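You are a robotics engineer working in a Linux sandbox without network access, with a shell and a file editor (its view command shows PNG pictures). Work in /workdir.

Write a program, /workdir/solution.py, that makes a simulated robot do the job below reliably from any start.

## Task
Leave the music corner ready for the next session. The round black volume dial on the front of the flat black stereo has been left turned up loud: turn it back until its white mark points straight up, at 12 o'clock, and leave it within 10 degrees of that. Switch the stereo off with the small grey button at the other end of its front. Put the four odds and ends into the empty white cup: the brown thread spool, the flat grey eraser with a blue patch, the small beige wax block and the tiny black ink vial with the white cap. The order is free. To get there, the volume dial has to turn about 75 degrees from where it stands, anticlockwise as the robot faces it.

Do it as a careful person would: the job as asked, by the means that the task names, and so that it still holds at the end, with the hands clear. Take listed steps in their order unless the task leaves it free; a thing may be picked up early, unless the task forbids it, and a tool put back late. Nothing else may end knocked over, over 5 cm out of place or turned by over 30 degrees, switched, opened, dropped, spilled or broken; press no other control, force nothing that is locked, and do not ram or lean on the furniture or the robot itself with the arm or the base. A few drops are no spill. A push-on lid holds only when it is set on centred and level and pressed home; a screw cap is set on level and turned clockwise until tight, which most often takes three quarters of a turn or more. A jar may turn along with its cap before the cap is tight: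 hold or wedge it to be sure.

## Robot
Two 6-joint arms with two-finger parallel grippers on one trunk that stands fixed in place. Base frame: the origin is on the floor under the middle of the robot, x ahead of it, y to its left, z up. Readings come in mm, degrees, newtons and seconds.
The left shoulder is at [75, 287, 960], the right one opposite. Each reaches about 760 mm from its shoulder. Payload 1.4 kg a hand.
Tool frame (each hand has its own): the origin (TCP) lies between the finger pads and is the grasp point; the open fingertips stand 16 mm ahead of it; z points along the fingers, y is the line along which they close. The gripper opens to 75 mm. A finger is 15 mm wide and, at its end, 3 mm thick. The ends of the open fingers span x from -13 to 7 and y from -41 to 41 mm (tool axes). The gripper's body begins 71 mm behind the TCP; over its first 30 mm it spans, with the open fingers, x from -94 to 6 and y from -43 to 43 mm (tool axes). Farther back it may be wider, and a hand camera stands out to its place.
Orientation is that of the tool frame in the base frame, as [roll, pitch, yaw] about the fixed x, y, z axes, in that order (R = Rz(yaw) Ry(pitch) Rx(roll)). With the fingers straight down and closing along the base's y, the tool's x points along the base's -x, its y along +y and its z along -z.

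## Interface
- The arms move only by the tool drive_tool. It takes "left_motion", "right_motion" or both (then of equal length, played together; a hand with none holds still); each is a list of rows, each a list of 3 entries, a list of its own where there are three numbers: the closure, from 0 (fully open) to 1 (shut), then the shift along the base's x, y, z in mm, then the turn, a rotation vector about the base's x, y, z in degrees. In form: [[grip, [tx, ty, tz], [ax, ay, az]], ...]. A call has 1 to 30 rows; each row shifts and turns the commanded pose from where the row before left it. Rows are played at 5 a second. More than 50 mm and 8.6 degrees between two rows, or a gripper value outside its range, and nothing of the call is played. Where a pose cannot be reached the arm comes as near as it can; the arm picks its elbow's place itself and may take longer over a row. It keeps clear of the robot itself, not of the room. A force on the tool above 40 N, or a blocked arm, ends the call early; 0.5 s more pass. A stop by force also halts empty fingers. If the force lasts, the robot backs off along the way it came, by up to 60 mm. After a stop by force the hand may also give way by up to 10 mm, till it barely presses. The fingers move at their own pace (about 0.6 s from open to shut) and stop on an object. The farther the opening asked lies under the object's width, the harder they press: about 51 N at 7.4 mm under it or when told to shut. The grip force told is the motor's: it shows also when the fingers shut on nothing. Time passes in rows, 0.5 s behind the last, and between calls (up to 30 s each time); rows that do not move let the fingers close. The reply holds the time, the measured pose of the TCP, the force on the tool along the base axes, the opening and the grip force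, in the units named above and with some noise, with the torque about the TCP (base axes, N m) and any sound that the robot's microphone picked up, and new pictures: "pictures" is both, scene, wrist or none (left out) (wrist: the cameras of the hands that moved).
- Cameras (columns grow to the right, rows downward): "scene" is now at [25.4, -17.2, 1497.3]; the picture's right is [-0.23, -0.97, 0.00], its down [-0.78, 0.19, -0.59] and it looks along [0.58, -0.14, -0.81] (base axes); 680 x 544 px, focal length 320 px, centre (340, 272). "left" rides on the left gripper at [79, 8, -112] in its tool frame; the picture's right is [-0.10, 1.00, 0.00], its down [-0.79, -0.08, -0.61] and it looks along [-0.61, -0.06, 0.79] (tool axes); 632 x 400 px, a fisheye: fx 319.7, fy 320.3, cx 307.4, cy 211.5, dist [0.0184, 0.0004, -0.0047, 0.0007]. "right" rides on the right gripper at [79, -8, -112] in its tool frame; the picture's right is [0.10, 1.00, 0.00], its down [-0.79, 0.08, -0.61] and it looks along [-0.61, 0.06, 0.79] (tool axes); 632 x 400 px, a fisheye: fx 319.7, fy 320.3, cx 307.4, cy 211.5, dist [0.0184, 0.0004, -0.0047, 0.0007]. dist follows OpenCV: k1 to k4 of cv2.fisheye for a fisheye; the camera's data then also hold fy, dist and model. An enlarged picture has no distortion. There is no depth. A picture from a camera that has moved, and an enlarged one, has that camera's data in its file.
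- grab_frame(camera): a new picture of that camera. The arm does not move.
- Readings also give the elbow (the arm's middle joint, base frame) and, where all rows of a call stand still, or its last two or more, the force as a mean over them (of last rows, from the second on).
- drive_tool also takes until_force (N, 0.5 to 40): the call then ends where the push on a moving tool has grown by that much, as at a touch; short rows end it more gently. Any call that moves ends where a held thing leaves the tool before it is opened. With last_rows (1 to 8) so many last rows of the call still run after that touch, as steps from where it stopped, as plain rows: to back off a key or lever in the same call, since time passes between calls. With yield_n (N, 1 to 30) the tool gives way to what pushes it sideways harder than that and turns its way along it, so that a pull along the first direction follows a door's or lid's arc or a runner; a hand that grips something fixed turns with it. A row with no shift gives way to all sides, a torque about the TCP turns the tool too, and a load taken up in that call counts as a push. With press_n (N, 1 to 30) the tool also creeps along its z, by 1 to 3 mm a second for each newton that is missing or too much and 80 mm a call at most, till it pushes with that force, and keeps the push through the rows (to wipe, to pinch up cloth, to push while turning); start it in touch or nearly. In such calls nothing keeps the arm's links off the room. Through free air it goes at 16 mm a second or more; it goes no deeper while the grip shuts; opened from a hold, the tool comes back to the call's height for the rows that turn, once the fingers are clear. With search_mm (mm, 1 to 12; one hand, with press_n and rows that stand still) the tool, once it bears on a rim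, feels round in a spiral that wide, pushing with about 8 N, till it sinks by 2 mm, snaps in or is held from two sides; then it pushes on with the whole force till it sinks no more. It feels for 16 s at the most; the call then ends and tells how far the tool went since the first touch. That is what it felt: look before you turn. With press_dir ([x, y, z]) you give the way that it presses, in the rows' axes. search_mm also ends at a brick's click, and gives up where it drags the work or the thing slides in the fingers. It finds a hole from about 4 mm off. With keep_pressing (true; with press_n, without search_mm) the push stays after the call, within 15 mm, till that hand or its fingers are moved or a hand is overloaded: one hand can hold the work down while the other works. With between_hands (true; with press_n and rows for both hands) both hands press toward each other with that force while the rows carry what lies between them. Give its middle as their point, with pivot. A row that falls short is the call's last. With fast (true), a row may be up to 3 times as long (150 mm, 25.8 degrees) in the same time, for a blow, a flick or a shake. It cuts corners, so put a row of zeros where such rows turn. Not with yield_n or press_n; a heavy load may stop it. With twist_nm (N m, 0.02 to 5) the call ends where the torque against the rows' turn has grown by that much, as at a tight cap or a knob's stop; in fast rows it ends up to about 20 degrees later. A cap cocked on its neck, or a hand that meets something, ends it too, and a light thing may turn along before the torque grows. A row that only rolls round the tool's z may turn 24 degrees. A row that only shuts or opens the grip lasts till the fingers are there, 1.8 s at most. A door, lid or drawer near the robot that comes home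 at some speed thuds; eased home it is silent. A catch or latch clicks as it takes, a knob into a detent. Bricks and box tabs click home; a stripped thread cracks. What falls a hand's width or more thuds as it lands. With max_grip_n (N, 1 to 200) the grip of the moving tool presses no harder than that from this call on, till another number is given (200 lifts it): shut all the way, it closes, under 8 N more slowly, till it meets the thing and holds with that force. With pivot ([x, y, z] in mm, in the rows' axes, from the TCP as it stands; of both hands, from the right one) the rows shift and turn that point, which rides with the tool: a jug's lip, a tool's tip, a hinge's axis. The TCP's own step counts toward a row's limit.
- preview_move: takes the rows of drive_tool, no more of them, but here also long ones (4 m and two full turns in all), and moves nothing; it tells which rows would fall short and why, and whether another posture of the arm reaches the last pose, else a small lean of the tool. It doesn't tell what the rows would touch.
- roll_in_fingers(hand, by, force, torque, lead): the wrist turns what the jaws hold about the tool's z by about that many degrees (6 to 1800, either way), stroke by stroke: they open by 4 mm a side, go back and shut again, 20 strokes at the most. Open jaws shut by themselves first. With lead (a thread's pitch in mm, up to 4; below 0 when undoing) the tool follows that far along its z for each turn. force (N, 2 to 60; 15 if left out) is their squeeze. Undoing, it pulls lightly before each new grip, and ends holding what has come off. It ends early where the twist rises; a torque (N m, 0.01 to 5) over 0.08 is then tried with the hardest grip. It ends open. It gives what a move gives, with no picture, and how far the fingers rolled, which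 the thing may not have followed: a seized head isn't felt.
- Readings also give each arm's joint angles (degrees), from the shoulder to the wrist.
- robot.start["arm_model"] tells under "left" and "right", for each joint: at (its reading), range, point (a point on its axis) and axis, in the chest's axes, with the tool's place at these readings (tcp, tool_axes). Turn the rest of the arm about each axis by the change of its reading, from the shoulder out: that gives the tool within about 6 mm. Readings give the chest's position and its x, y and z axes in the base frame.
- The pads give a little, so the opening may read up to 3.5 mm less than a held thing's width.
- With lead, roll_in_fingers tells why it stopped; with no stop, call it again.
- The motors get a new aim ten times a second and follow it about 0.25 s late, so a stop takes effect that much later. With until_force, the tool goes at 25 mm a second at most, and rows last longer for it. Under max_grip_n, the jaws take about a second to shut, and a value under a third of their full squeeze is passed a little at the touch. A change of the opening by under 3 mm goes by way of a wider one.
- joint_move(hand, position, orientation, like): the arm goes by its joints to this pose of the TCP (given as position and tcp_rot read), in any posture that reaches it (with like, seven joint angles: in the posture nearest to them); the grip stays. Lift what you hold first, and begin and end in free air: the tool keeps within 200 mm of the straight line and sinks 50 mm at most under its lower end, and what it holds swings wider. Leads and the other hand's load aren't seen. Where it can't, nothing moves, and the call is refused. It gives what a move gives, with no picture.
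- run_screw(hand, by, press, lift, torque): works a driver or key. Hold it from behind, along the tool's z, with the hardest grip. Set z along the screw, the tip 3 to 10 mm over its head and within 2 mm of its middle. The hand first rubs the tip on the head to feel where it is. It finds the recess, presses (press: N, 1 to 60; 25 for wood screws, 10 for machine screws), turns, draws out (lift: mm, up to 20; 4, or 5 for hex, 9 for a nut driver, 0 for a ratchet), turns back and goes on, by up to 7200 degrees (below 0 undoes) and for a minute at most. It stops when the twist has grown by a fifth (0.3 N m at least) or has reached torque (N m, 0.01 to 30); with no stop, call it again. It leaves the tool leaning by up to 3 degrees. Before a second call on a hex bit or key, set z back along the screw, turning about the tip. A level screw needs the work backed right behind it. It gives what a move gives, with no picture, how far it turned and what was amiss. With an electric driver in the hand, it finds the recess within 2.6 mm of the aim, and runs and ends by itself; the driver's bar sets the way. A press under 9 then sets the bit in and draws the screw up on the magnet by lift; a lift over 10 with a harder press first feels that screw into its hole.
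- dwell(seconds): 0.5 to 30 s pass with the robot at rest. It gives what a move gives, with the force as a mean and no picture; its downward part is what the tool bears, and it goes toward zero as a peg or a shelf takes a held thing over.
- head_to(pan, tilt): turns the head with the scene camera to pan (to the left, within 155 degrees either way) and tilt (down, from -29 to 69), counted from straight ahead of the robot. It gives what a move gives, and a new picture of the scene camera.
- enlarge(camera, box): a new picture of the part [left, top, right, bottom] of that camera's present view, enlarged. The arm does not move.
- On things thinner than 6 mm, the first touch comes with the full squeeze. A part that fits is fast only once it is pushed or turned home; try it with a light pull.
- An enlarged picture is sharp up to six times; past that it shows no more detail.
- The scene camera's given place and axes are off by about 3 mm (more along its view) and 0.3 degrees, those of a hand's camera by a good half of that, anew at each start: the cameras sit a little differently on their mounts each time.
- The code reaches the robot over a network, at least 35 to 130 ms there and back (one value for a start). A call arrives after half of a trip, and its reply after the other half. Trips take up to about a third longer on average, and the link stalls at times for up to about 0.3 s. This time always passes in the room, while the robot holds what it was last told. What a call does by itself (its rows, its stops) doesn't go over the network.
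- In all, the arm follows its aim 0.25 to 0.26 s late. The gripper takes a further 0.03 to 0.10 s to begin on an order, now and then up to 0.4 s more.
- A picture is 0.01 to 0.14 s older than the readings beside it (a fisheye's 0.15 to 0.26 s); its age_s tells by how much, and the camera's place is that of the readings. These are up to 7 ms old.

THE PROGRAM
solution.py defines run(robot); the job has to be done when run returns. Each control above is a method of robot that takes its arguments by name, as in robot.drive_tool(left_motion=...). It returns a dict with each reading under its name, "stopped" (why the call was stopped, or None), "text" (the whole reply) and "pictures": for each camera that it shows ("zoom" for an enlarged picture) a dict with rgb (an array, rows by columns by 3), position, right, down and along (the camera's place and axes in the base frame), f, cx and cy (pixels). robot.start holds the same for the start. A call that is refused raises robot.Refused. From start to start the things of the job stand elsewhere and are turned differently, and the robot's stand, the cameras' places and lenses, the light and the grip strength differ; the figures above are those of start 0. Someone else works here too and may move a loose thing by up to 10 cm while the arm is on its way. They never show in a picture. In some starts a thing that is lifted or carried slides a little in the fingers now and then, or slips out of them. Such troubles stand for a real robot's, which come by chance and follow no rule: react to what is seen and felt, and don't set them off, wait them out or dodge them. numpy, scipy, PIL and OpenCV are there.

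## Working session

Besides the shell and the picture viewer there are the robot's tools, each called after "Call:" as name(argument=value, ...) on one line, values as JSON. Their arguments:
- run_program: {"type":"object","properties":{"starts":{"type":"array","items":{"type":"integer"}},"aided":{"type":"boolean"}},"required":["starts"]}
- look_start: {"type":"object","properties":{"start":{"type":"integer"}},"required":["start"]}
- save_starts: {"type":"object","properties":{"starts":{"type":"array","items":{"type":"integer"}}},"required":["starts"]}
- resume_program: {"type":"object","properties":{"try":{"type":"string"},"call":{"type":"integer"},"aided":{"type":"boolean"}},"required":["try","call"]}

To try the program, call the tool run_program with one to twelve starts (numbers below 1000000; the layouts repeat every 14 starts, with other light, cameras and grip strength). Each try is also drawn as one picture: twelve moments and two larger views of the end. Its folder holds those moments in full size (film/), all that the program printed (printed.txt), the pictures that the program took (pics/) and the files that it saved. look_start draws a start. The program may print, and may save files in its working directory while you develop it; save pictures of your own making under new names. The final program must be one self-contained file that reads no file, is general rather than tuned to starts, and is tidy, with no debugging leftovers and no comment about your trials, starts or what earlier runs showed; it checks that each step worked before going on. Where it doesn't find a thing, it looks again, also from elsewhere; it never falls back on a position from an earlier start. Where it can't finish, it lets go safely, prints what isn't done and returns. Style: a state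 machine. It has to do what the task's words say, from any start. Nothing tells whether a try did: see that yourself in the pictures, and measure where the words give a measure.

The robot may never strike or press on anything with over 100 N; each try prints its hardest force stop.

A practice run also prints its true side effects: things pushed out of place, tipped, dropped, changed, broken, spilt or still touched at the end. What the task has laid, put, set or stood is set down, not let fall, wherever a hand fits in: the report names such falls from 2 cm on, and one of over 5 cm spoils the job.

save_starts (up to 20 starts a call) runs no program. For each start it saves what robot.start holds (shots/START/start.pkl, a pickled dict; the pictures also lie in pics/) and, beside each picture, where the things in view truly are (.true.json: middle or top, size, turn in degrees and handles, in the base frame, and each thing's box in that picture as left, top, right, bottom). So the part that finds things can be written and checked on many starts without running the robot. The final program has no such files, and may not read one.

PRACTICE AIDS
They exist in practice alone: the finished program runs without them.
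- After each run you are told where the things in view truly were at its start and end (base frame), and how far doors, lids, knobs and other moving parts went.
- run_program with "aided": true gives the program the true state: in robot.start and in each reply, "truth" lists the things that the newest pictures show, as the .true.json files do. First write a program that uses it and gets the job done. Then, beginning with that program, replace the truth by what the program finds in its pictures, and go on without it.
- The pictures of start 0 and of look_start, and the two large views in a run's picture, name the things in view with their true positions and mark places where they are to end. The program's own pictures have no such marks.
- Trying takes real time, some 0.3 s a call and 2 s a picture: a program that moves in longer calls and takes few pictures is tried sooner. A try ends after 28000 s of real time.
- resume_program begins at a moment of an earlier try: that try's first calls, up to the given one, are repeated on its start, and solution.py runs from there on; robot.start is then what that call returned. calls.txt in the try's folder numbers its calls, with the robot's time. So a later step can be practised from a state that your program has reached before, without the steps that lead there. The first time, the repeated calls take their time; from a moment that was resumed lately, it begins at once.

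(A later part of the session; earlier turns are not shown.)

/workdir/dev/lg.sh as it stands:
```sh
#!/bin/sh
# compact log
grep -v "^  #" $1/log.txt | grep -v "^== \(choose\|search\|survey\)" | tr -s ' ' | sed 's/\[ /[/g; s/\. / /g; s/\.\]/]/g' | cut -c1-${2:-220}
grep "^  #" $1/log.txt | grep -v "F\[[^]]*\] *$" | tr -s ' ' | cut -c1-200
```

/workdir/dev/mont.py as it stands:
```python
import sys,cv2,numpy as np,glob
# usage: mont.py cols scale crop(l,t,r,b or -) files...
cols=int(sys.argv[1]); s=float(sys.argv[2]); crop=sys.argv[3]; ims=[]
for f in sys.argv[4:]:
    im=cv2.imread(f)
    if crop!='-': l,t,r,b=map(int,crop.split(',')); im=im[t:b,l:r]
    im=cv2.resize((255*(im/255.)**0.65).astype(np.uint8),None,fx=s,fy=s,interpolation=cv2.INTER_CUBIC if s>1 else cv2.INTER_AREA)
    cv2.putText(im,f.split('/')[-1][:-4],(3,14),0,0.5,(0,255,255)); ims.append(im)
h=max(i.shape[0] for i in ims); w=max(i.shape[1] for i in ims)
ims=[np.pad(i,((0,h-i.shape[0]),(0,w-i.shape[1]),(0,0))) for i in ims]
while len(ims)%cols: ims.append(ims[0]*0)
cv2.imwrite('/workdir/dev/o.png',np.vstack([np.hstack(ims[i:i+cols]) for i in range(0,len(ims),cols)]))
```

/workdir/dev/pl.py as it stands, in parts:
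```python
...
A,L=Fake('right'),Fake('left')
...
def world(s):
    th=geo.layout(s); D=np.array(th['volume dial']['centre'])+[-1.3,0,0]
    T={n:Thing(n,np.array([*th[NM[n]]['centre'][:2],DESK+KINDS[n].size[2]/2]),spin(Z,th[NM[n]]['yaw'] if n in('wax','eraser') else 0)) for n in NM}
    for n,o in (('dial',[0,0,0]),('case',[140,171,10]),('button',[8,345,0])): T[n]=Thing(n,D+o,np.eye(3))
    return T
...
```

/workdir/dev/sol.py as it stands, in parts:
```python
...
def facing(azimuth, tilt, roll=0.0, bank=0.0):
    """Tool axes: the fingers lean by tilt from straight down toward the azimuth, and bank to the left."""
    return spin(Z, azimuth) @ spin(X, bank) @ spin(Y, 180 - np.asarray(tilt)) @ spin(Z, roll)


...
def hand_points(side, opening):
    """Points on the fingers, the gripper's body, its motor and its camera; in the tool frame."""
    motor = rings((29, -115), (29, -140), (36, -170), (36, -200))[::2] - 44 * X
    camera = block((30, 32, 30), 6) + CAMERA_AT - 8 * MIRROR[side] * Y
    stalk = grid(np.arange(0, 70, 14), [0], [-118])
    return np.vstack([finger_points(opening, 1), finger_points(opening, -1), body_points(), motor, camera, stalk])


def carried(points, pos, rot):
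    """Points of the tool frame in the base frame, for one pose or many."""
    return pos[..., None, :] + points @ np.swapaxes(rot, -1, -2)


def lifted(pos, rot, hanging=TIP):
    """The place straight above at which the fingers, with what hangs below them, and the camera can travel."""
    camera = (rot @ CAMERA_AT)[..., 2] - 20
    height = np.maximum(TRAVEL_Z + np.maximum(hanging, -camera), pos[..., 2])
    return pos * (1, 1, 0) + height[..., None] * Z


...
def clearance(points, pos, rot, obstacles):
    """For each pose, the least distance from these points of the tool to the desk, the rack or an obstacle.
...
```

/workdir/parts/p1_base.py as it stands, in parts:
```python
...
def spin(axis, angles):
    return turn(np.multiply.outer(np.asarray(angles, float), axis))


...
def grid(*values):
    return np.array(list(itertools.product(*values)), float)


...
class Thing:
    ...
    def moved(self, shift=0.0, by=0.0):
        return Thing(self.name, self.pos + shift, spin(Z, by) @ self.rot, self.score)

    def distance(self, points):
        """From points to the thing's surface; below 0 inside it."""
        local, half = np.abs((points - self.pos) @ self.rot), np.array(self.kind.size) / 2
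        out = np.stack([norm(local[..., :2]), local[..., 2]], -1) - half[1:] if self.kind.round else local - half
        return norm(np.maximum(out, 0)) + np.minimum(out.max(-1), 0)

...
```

```bash
cd /workdir; sed -n '/== reach_dial/,$p' runs/013_start4/log.txt | tr -s ' ' | grep -v "^TRUTH" | head -56 | cut -c1-170
```

```text
== reach_dial dial call 148
PLAN plan_pinch right [ 658. -119.5 802. ] [ 46. 41. -32.] gap 13 open 38
 #149 r n2 g0.49 d[0. 0. 0.] -> [ 241.7 -347.6 970.7] w38.6 G0.1 F[1.7 2.1 1.3] 
 #150 r n23 g0.49 d[404.9 226.1 -97. ] -> [ 640.5 -125.5 874.4] w38.6 G0.1 F[-13. -5.9 -1.7] 
LOOK True [-0.1 -3.1 -0.8] [-0.5 -1.4 4.2]
 #153 r n2 g0.49 d[ 1.1 0.6 -43. ] -> [ 646.7 -123.4 838.6] w38.6 G0.1 F[1.8 1.2 3. ] 
LOOK True [-0.1 -3.1 -0.9] [-0.6 -0.2 4.5]
 #156 r n1 g0.49 d[ 0. -1.1 -18.3] -> [ 646.8 -124.6 819.4] w38.6 G0.1 F[5.4 2.7 1.2] 
 #157 r n1 g0.49 d[-1.1 0.7 -5.6] -> [ 646.2 -123.3 815.1] w38.6 G0.1 F[0.4 1. 1.6] 
 #158 r n1 g0.49 d[-0.6 -0.3 -2.2] -> [ 646.1 -122.9 813.6] w38.6 G0.0 F[ 0.7 -0.9 1. ] 
SETTLED True [0.6 0.8 1.2]
== turn_dial dial call 158
 #159 r n3 g0.49 d[ 12.5 1.4 -16.2] -> [ 656. -120.3 793.1] w38.6 G0.0 F[-9.6 -4.6 1.7] 
 #160 r n2 g1.00 d[0. 0. 0.] -> [ 652.1 -129. 788.4] w0.3 G9.5 F[-2.4 -1.7 1.8] 
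 #161 r n2 g0.49 d[0. 0. 0.] -> [ 641. -123.8 783. ] w37.8 G0.1 F[-3.4 0.4 2.4] 
 #162 r n3 g0.49 d[-12.1 -1.8 25.8] -> [ 643.4 -122.9 806.2] w38.2 G0.1 F[ 9.7 3.7 -0.7] 
== withdraw dial call 162
 #163 r n7 g0.49 d[-0.7 0.7 69.3] -> [ 642. -122. 867.9] w38.2 G0.0 F[-3.4 -1.4 -3.1] 
== survey dial call 163
 #164 r n23 g0.49 d[-402.8 -226.9 82. ] -> [ 243.9 -350.5 965.8] w38.2 G0.0 F[ 3.5 -0.5 1.8] 
SURVEY stereo[682. 51.]0.67 dial[ 671. -120.]0.51 cup[ 533. -138.]0.78 angle 120.4 ['eraser', 'spool', 'vial', 'wax']
== choose dial call 168
== search dial call 168
== reach_dial dial call 168
PLAN plan_pinch right [ 658.1 -119.5 802. ] [ 46. 41. -32.] gap 13 open 38
 #169 r n2 g0.49 d[0. 0. 0.] -> [ 243.3 -350. 965.7] w38.2 G0.0 F[2.4 0.1 0.5] 
 #170 r n23 g0.49 d[405. 226. -97.] -> [ 642.5 -125.1 870.5] w38.2 G0.2 F[-9.8 -3.9 -0.8] 
LOOK True [-0.2 -3.1 -0.9] [-0. -1.4 3.9]
 #173 r n2 g0.49 d[ -0.5 1.2 -37.5] -> [ 648.4 -122.5 839.6] w38.2 G0.0 F[-1. -0.9 1.7] 
LOOK True [-0.1 -3.1 -0.8] [-0.1 -1.7 4.6]
 #176 r n1 g0.49 d[ 0.1 0.3 -18.7] -> [ 648.6 -121.8 820.5] w38.2 G0.0 F[ 0.1 -0.1 1.6] 
 #177 r n1 g0.49 d[-2.8 -0.4 -6.6] -> [ 644.7 -123. 810.7] w38.2 G0.0 F[-2.5 -1.8 1.8] 
SETTLED True [-0.4 -0.7 -1.5]
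== turn_dial dial call 177
 #178 r n2 g0.49 d[ 13.5 2.9 -13.4] -> [ 656.5 -119. 795.1] w38.2 G0.1 F[-9.2 -4. 1.6] 
 #179 r n2 g1.00 d[0. 0. 0.] -> [ 653. -133.3 795.1] w0.2 G0.6 F[-3.1 -2.2 2.8] 
 #180 r n2 g0.49 d[0. 0. 0.] -> [ 651.7 -135.7 794.4] w38.1 G0.1 F[-2.1 0.2 -0.3] right hand out of reach, approached as far as the arm can: row 1 (row 1: the arm can't t
 #181 r n3 g0.49 d[-12.9 -1. 25.3] -> [ 644.6 -121.6 807.2] w38.1 G0.1 F[14.2 4.8 -2.2] 
== withdraw dial call 181
 #182 r n8 g0.49 d[ 5.8 15.1 63.7] -> [ 648.4 -107.8 861.6] w38.1 G0.1 F[ 7.1 2. -1.5] 
== survey dial call 182
 #183 r n17 g0.49 d[-404.5 -226.7 82. ] -> [ 247.3 -333.9 963.3] w38.1 G0.1 F[ 3.5 -0.2 2.1] 
SURVEY stereo[682. 49.]0.67 dial[ 671. -120.]0.51 cup[ 533. -138.]0.80 angle 120.6 ['eraser', 'spool', 'vial', 'wax']
== choose dial call 187
== search dial call 187
== reach_dial dial call 187
PLAN plan_pinch right [ 658. -119.6 802. ] [ 46. 41. -32.] gap 13 open 38
 #188 r n2 g0.49 d[0. 0. 0.] -> [ 247. -334. 963.1] w38.1 G0.0 F[2.1 0. 0.7] 
 #189 r n23 g0.49 d[404.9 225.9 -97. ] -> [ 646.2 -107.5 869. ] w38.1 G0.0 F[-13.7 -6.4 -1.4] 
LOOK True [-0.2 -3. -0.8] [-0.9 -1.5 3.6]
 #192 r n2 g0.49 d[ 0.8 -0.2 -37.1] -> [ 651.1 -105.5 837.8] w38.1 G0.1 F[-8.2 -4.7 2.4] 
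LOOK True [-0.3 -3.1 -0.9] [-0.3 -1.3 4.2]
 #195 r n1 g0.49 d[ -0.6 -0.2 -18.6] -> [ 651.1 -105.7 819.3] w38.1 G0.1 F[2.2 1.7 1.4] 
 #196 r n2 g0.49 d[-4.7 -8. -5.3] -> [ 642.6 -112.7 800.8] w38.1 G0.1 F[4.3 3.8 0.1] 
 #197 r n2 g0.49 d[ 2.1 -8. 8. ] -> [ 645.3 -121.4 803.2] w38.1 G0.1 F[ 8.4 3.7 -1.8] 
 #198 r n1 g0.49 d[-0.1 -1.1 7.6] -> [ 645.5 -122.1 809.9] w38.1 G0.0 F[ 7.2 3.2 -1.2] 
```

```bash
cd /workdir; sh dev/lg.sh runs/013_start1 | grep -v "^TRUTH\|^LOOK" | sed -n '33,75p' | cut -c1-170; ls runs/013_start1/pics/*right.png | xargs -n1 basename | head -12 | tr '\n' ' '; ls runs/013_start4/pics/*right.png | xargs -n1 basename | tail -22 | tr '\n' ' '
```

```text
PLAN plan_place right [428.3 -79.7 808 ] [89 38 0] gap 29 open 31 above 17
THERE cup True 0.66 [0.2 2 ] (T[424 -96 796])
THERE cup False 0.60 [7 30] (T[424 -96 796])
== refind_cup spool call 72
== carry spool call 75
PLAN plan_place right [428.7 -79.7 808 ] [89 38 0] gap 29 open 31 above 17
THERE cup True 0.67 [0.8 2.6] (T[424 -96 796])
THERE cup False 0.59 [10 33] (T[424 -96 796])
== refind_cup spool call 82
== carry spool call 85
PLAN plan_place right [428.5 -79.5 808 ] [89 38 0] gap 29 open 31 above 17
THERE cup True 0.67 [0.5 1 ] (T[424 -96 796])
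THERE cup False 0.60 [10 35] (T[424 -96 796])
== refind_cup spool call 92
== carry spool call 95
PLAN plan_place right [428.3 -79.3 808 ] [89 38 0] gap 29 open 31 above 17
THERE cup True 0.68 [0.2 1 ] (T[424 -96 796])
THERE cup False 0.60 [10.5 33 ] (T[424 -96 796])
== refind_cup spool call 102
== carry spool call 105
PLAN plan_place right [428.3 -79.5 808 ] [89 38 0] gap 29 open 31 above 17
THERE cup True 0.67 [0.2 1 ] (T[424 -96 796])
THERE cup False 0.60 [10 31.8] (T[424 -96 796])
== refind_cup spool call 112
== carry spool call 115
PLAN plan_place right [428.9 -79.4 808 ] [89 38 0] gap 29 open 31 above 17
THERE cup True 0.68 [0 0.6] (T[424 -96 796])
THERE cup False 0.61 [8.5 26 ] (T[424 -96 796])
== refind_cup spool call 122
== carry spool call 125
PLAN plan_place right [428.5 -79.5 808 ] [89 38 0] gap 29 open 31 above 17
THERE cup True 0.69 [0.4 1 ] (T[424 -96 796])
THERE cup False 0.60 [9.5 32 ] (T[424 -96 796])
== refind_cup spool call 132
== put_back spool call 135
LOWERED miss [3.4 2.9 2.8] lag [7.9 9.2 25.5] spool[533 16 778] t2 [760.0, 797.0] cup[424 -96 796] t0 [760.0, 832.0] 
== withdraw spool call 148
SURVEY stereo[686 58]0.70 dial[674 -115]0.52 cup[428 -93]0.83 spool[538 20]0.90 wax[449 7]0.83 eraser[645 -200]0.83 angle 74.6 ['vial']
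== approach wax call 154
PLAN plan_pick right [450.5 2.3 802.4] [104 28 0] gap 20 open 50
PLAN plan_pick left [448 11.1 802.4] [-73 28 0] gap 35 open 50
THERE wax True 0.79 [0 0.5] (T[445 4 783])
THERE wax True 0.83 [-0.4 0.2] (T[445 4 783])
000_right.png 012_right.png 017_right.png 029_right.png 034_right.png 042_right.png 047_right.png 056_right.png 070_right.png 074_right.png 086_right.png 090_right.png 114_right.png 118_right.png 128_right.png 141_right.png 145_right.png 154_right.png 158_right.png 167_right.png 178_right.png 182_right.png 200_right.png 204_right.png 221_right.png 224_right.png 245_right.png 248_right.png 270_right.png 273_right.png 294_right.png 297_right.png 317_right.png 320_right.png xargs: basename: terminated by signal 13
```

```bash
cd /workdir; P=runs/013_start1/pics; Q=runs/013_start4/pics; python dev/mont.py 2 0.9 - $P/029_right.png $P/034_right.png $Q/178_right.png $Q/182_right.png; cat $P/034_right.json | tr -d ' \n' | cut -c1-500
```

```text
{"position":[444.2,-197.8,916.8],"right":[-0.9796,-0.1607,-0.1204],"down":[-0.16,0.2622,0.9517],"along":[-0.1214,0.9515,-0.2826],"f":319.7,"cx":307.4,"cy":211.5,"fy":320.3,"dist":[0.0184,0.0004,-0.0047,0.0007],"model":"fisheye","age_s":0.224}
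```

View /workdir/dev/o.png

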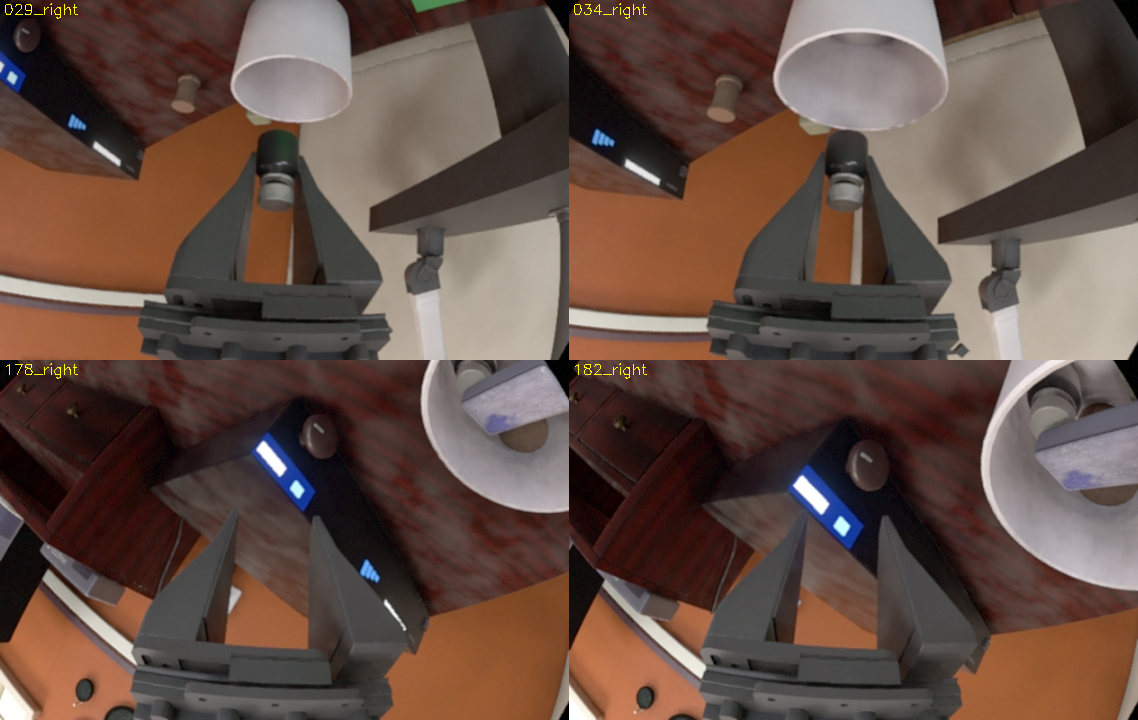

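```bash
cd /workdir/dev; grep plan_pinch ../runs/013_start1/log.txt; cat > d3.py <<'E'
from pl import *
C=np.array([-1,0,12.])
G=grid(range(-60,61,6),range(38,61,2),range(-12,13,3))
R0=spin(X,G[:,0])@facing(0,G[:,1])
# skew: about the tool axis that is square to the dial's axis and y
for s in range(14):
    T=world(s); dial=T['dial']; line=f'{s:2d} cup rel {(T["cup"].pos-dial.pos)[:2]} '
    for maxsk in (0,6,12):
        k=abs(G[:,2])<=maxsk
        rot=(spin(X,G[k,0])@spin(Z,G[k,2])@facing(0,G[k,1])); back=rot@C
        ends=[spin(X,a) for a in (-9,9)]
        reach=np.min([A.reach(dial.pos-back@e.T,e@rot) for e in ends]+[A.reach(lifted(dial.pos-back,rot),rot)],0)
        ok=reach>4; rot,back=rot[ok],back[ok]; H=hand_points('right',44); H=H[H[:,2]<-15]
        fixed=np.min([clearance(H,dial.pos-back@e.T,e@rot,[T['case']]) for e in ends],0); ok2=fixed>6; rot,back=rot[ok2],back[ok2]
        if not len(rot): line+='| none'; continue
        cl=np.concatenate([carried(H,dial.pos-back@e.T,e@rot) for e in ends],1)
        best=None
        for r in (0,10,20,30,40,50,60,70):
            gs=[(T['cup'].moved(r*np.array([np.cos(a),np.sin(a),0])).distance(cl).min(1),np.degrees(a)) for a in np.radians(range(0,360,30) if r else [0])]
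            g,a=max(gs,key=lambda x:x[0].max())
            if g.max()>9: best=f'| sk{maxsk}: shift {r}@{a:.0f} gap {g.max():.0f} {G[k][ok][ok2][g.argmax()]}'; break
        line+=best or '| fail'
    print(line)
E
python d3.py | tr -s ' '
```

```text
PLAN plan_pinch right [ 667.8 -117.7  791.6] [-1. 56. 28.] gap 14 open 44
 0 cup rel [-149. -43.] | sk0: shift 30@300 gap 11 [-36. 52. 0.]| sk6: shift 20@270 gap 15 [-18. 50. -6.]| sk12: shift 0@0 gap 10 [-18. 52. -12.]
 1 cup rel [-250. 25.] | sk0: shift 0@0 gap 56 [48. 38. 0.]| sk6: shift 0@0 gap 63 [42. 38. 6.]| sk12: shift 0@0 gap 74 [42. 38. 12.]
 2 cup rel [-168. 36.] | sk0: shift 0@0 gap 14 [48. 38. 0.]| sk6: shift 0@0 gap 24 [42. 38. 6.]| sk12: shift 0@0 gap 37 [42. 38. 12.]
 3 cup rel [-205. 84.] | sk0: shift 0@0 gap 57 [42. 46. 0.]| sk6: shift 0@0 gap 69 [36. 46. 6.]| sk12: shift 0@0 gap 69 [18. 50. 9.]
 4 cup rel [-137. -16.] | sk0: shift 50@300 gap 18 [-42. 50. 0.]| sk6: shift 40@300 gap 16 [-36. 52. -6.]| sk12: shift 30@270 gap 17 [-24. 50. -12.]
 5 cup rel [-194. 68.] | sk0: shift 0@0 gap 54 [48. 38. 0.]| sk6: shift 0@0 gap 62 [42. 38. 6.]| sk12: shift 0@0 gap 75 [42. 38. 12.]
 6 cup rel [-183. 55.] | sk0: shift 0@0 gap 22 [42. 46. 0.]| sk6: shift 0@0 gap 33 [36. 46. 6.]| sk12: shift 0@0 gap 37 [-6. 56. 12.]
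 7 cup rel [-155. 14.] | sk0: shift 20@90 gap 10 [48. 38. 0.]| sk6: shift 10@90 gap 10 [42. 38. 6.]| sk12: shift 0@0 gap 13 [42. 38. 12.]
 8 cup rel [-124. 11.] | sk0: shift 20@60 gap 17 [48. 38. 0.]| sk6: shift 10@60 gap 14 [42. 38. 6.]| sk12: shift 0@0 gap 15 [42. 38. 12.]
 9 cup rel [-144. -30.] | sk0: shift 40@300 gap 16 [-42. 50. 0.]| sk6: shift 30@300 gap 16 [-30. 50. -6.]| sk12: shift 10@270 gap 10 [-24. 50. -12.]
10 cup rel [-147. 16.] | sk0: shift 40@60 gap 19 [42. 46. 0.]| sk6: shift 20@60 gap 10 [36. 46. 6.]| sk12: shift 20@90 gap 12 [18. 50. 9.]
11 cup rel [-209. 58.] | sk0: shift 0@0 gap 52 [48. 38. 0.]| sk6: shift 0@0 gap 61 [42. 38. 6.]| sk12: shift 0@0 gap 73 [42. 38. 12.]
12 cup rel [-150. -19.] | sk0: shift 50@300 gap 10 [-36. 52. 0.]| sk6: shift 40@300 gap 12 [-30. 52. -6.]| sk12: shift 30@270 gap 16 [-18. 52. -12.]
13 cup rel [-156. -27.] | sk0: shift 50@270 gap 18 [-42. 50. 0.]| sk6: shift 30@270 gap 11 [-24. 48. -6.]| sk12: shift 20@270 gap 16 [-18. 48. -12.]
```

```bash
cd /workdir; for r in 013_start1 013_start4; do sh dev/lg.sh runs/$r | grep "plan_place\|LOWERED.*cup\|^TRUTH\|THERE cup" | sed 's/^TRUTH \(cup([^)]*)\).*/\1/' | uniq | tail -22 | cut -c1-170; done; sed -n '/== release eraser/,/== survey/p' runs/013_start1/log.txt | tr -s ' ' | cut -c1-150;  sed -n '/== press/,/== survey/p' runs/013_start4/log.txt | tr -s ' ' | cut -c1-150
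```

```text
THERE cup False 0.60 [10.5 33 ] (T[424 -96 796])
PLAN plan_place right [428.3 -79.5 808 ] [89 38 0] gap 29 open 31 above 17
THERE cup True 0.67 [0.2 1 ] (T[424 -96 796])
THERE cup False 0.60 [10 31.8] (T[424 -96 796])
PLAN plan_place right [428.9 -79.4 808 ] [89 38 0] gap 29 open 31 above 17
THERE cup True 0.68 [0 0.6] (T[424 -96 796])
THERE cup False 0.61 [8.5 26 ] (T[424 -96 796])
PLAN plan_place right [428.5 -79.5 808 ] [89 38 0] gap 29 open 31 above 17
THERE cup True 0.69 [0.4 1 ] (T[424 -96 796])
THERE cup False 0.60 [9.5 32 ] (T[424 -96 796])
LOWERED miss [3.4 2.9 2.8] lag [7.9 9.2 25.5] spool[533 16 778] t2 [760.0, 797.0] cup[424 -96 796] t0 [760.0, 832.0] 
cup(T[424 -96 796])
PLAN plan_place right [419.2 -85.7 811 ] [89 31 10] gap 32 open 28 above 5
THERE cup True 0.69 [0.5 0 ] (T[424 -96 796])
THERE cup True 0.57 [-0.2 1.4] (T[424 -96 796])
LOWERED miss [-0.2 -0.4 -2.4] lag [1.9 -0.5 4.4] wax[414 -84 793] t10 [768.0, 818.0] cup[424 -96 796] t0 [760.0, 832.0] 
cup(T[422 -94 796])
PLAN plan_place right [429.4 -84.7 804.4] [-30 21 10] gap 33 open 28 above 13
THERE cup True 0.82 [-0.4 -0.2] (T[422 -94 796])
THERE cup True 0.82 [0 0] (T[422 -94 796])
LOWERED miss [8.4 5.2 22.6] lag [11.3 7.7 21.8] eraser[438 -83 818] t32 [800.0, 837.0] cup[432 -89 796] t0 [760.0, 832.0] 
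cup(T[432 -90 796])
cup(T[532 -134 796])
PLAN plan_place right [548.5 -136.7 806.3] [-1 42 0] gap 24 open 28 above 22
THERE cup True 0.91 [1.1 0 ] (T[532 -134 796])
THERE cup True 0.89 [0.1 0.1] (T[532 -134 796])
LOWERED miss [-0.4 -0 -1.1] lag [-0.2 0.5 3.2] vial[553 -137 804] t14 [783.0, 824.0] cup[532 -134 796] t0 [760.0, 832.0] 
cup(T[531 -136 796])
PLAN plan_place right [535.2 -125.6 814.3] [79 34 0] gap 39 open 31 above 25
THERE cup True 0.89 [-0.2 -0.2] (T[531 -136 796])
THERE cup True 0.77 [0 1] (T[531 -136 796])
LOWERED miss [-0.2 0.7 -1 ] lag [2.6 -1.5 6.2] spool[536 -114 807] t5 [788.0, 827.0] cup[531 -136 796] t0 [760.0, 832.0] 
cup(T[531 -136 796])
PLAN plan_place right [520.3 -151.3 821.8] [49 14 0] gap 58 open 29 above 17
THERE cup True 0.87 [-0.6 -0.6] (T[531 -136 796])
THERE cup True 0.82 [-0.1 -0.1] (T[531 -136 796])
LOWERED miss [-0 -0.1 1 ] lag [2.4 -1.6 6.1] wax[517 -151 802] t10 [777.0, 827.0] cup[531 -136 796] t0 [760.0, 832.0] 
cup(T[531 -136 796])
PLAN plan_place right [534.6 -143.7 814.6] [29 14 0] gap 51 open 29 above 22
THERE cup True 0.81 [-0.4 0 ] (T[531 -136 796])
THERE cup True 0.71 [-0.2 -0.1] (T[531 -136 796])
LOWERED miss [7.1 5.8 14.5] lag [10.6 7.4 20.8] eraser[543 -133 812] t20 [798.0, 826.0] cup[531 -136 796] t0 [760.0, 832.0] 
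cup(T[531 -136 796])
== release eraser call 213
 #214 r n2 g1.00 d[ 0.2 -0.4 -12. ] -> [432.1 -87.9 856.8] w20.9 G16.5 F[1.6 2.2 1.7] 
 #215 r n2 g1.00 d[ -0.8 -0.3 -12. ] -> [431.4 -88.2 845.6] w20.9 G16.5 F[-4.9 -2.8 1.8] 
 #216 r n2 g1.00 d[ -0.3 -0.1 -12. ] -> [431.5 -88.8 833.1] w20.9 G16.1 F[3. 4.3 0.4] 
 #217 r n2 g1.00 d[ -0.4 0.3 -12. ] -> [434.9 -86.7 827.9] w20.9 G15.9 F[-2.8 -0.3 5. ] 
 #218 r n2 g1.00 d[ -2.7 -1.1 -12. ] -> [439.4 -83.1 827. ] w20.9 G15.9 F[1.2 0.3 8.8] 
LOWERED miss [ 8.4 5.2 22.6] lag [11.3 7.7 21.8] eraser[438. -83. 818.] t32 [800.0, 837.0] cup[432. -89. 796.] t0 [760.0, 832.0] 
 #220 r n2 g0.63 d[0. 0. 0.] -> [431.5 -87.1 813.5] w28.3 G0.1 F[-0.2 0.5 3.1] 
== withdraw eraser call 220
 #221 r n7 g0.63 d[ 3.4 3.7 82.8] -> [429.3 -88.3 880.3] w28.3 G0.0 F[ 0.4 0.3 -3.1] 
== survey eraser call 221
== press button call 300
PLAN plan_press left [660. 222.4 792.3] [-90. 67. 67.] gap 18 open 0
 #302 l n2 g1.00 d[0. 0. 0.] -> [239.8 350. 970.9] w0.0 G0.1 F[0.2 0.2 0.1] 
 #303 l n19 g1.00 d[ 385. -127.8 -97. ] -> [622. 222.3 874.1] w0.0 G0.1 F[-3.9 1.4 3.6] 
LOOK True [1.2 0.4 0.4] [ 0.3 -2.1 -2. ]
 #306 l n3 g1.00 d[ 14.7 2.2 -58.7] -> [638.6 221.4 816.3] w0.0 G0.1 F[-5.1 0.8 3.4] 
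LOOK False [1.2 0.4 0.4] [ 0.3 -2.1 -2. ]
 #309 l n1 g1.00 d[ 10. 0. -20.] -> [647.5 222.9 794.9] w0.0 G0.1 F[-6.3 1.1 4.2] 
SETTLED True [-2.2 -1.5 0.6]
 #310 l n1 g1.00 d[3. 0. 0.] -> [651.6 221.7 798.6] w0.0 G0.2 F[-3.4 -0.6 2.5] 
 #311 l n1 g1.00 d[3. 0. 0.] -> [655.8 222.4 800.6] w0.0 G0.1 F[-2.6 0.1 3.1] 
 #312 l n1 g1.00 d[3. 0. 0.] -> [658.7 222.2 800.3] w0.0 G0.1 F[-4.7 -0.3 2.6] 
 #313 l n1 g1.00 d[3. 0. 0.] -> [660.9 222.1 800.1] w0.0 G0.1 F[-6.8 1.6 3.6] 
 #314 l n1 g1.00 d[3. 0. 0.] -> [662.9 222.1 800.1] w0.0 G0.1 F[-7.3 0.1 3.6] heard: click
 #315 l n4 g1.00 d[-25. -0.1 20. ] -> [639.4 225. 806.5] w0.0 G0.1 F[ 4.1 -0.9 -3.5] 
== withdraw button call 315
 #316 l n7 g1.00 d[-0.3 0.6 75.7] -> [640.3 225.1 886.3] w0.0 G0.0 F[ 4.3 -0.7 -3.1] 
== survey button call 316
```

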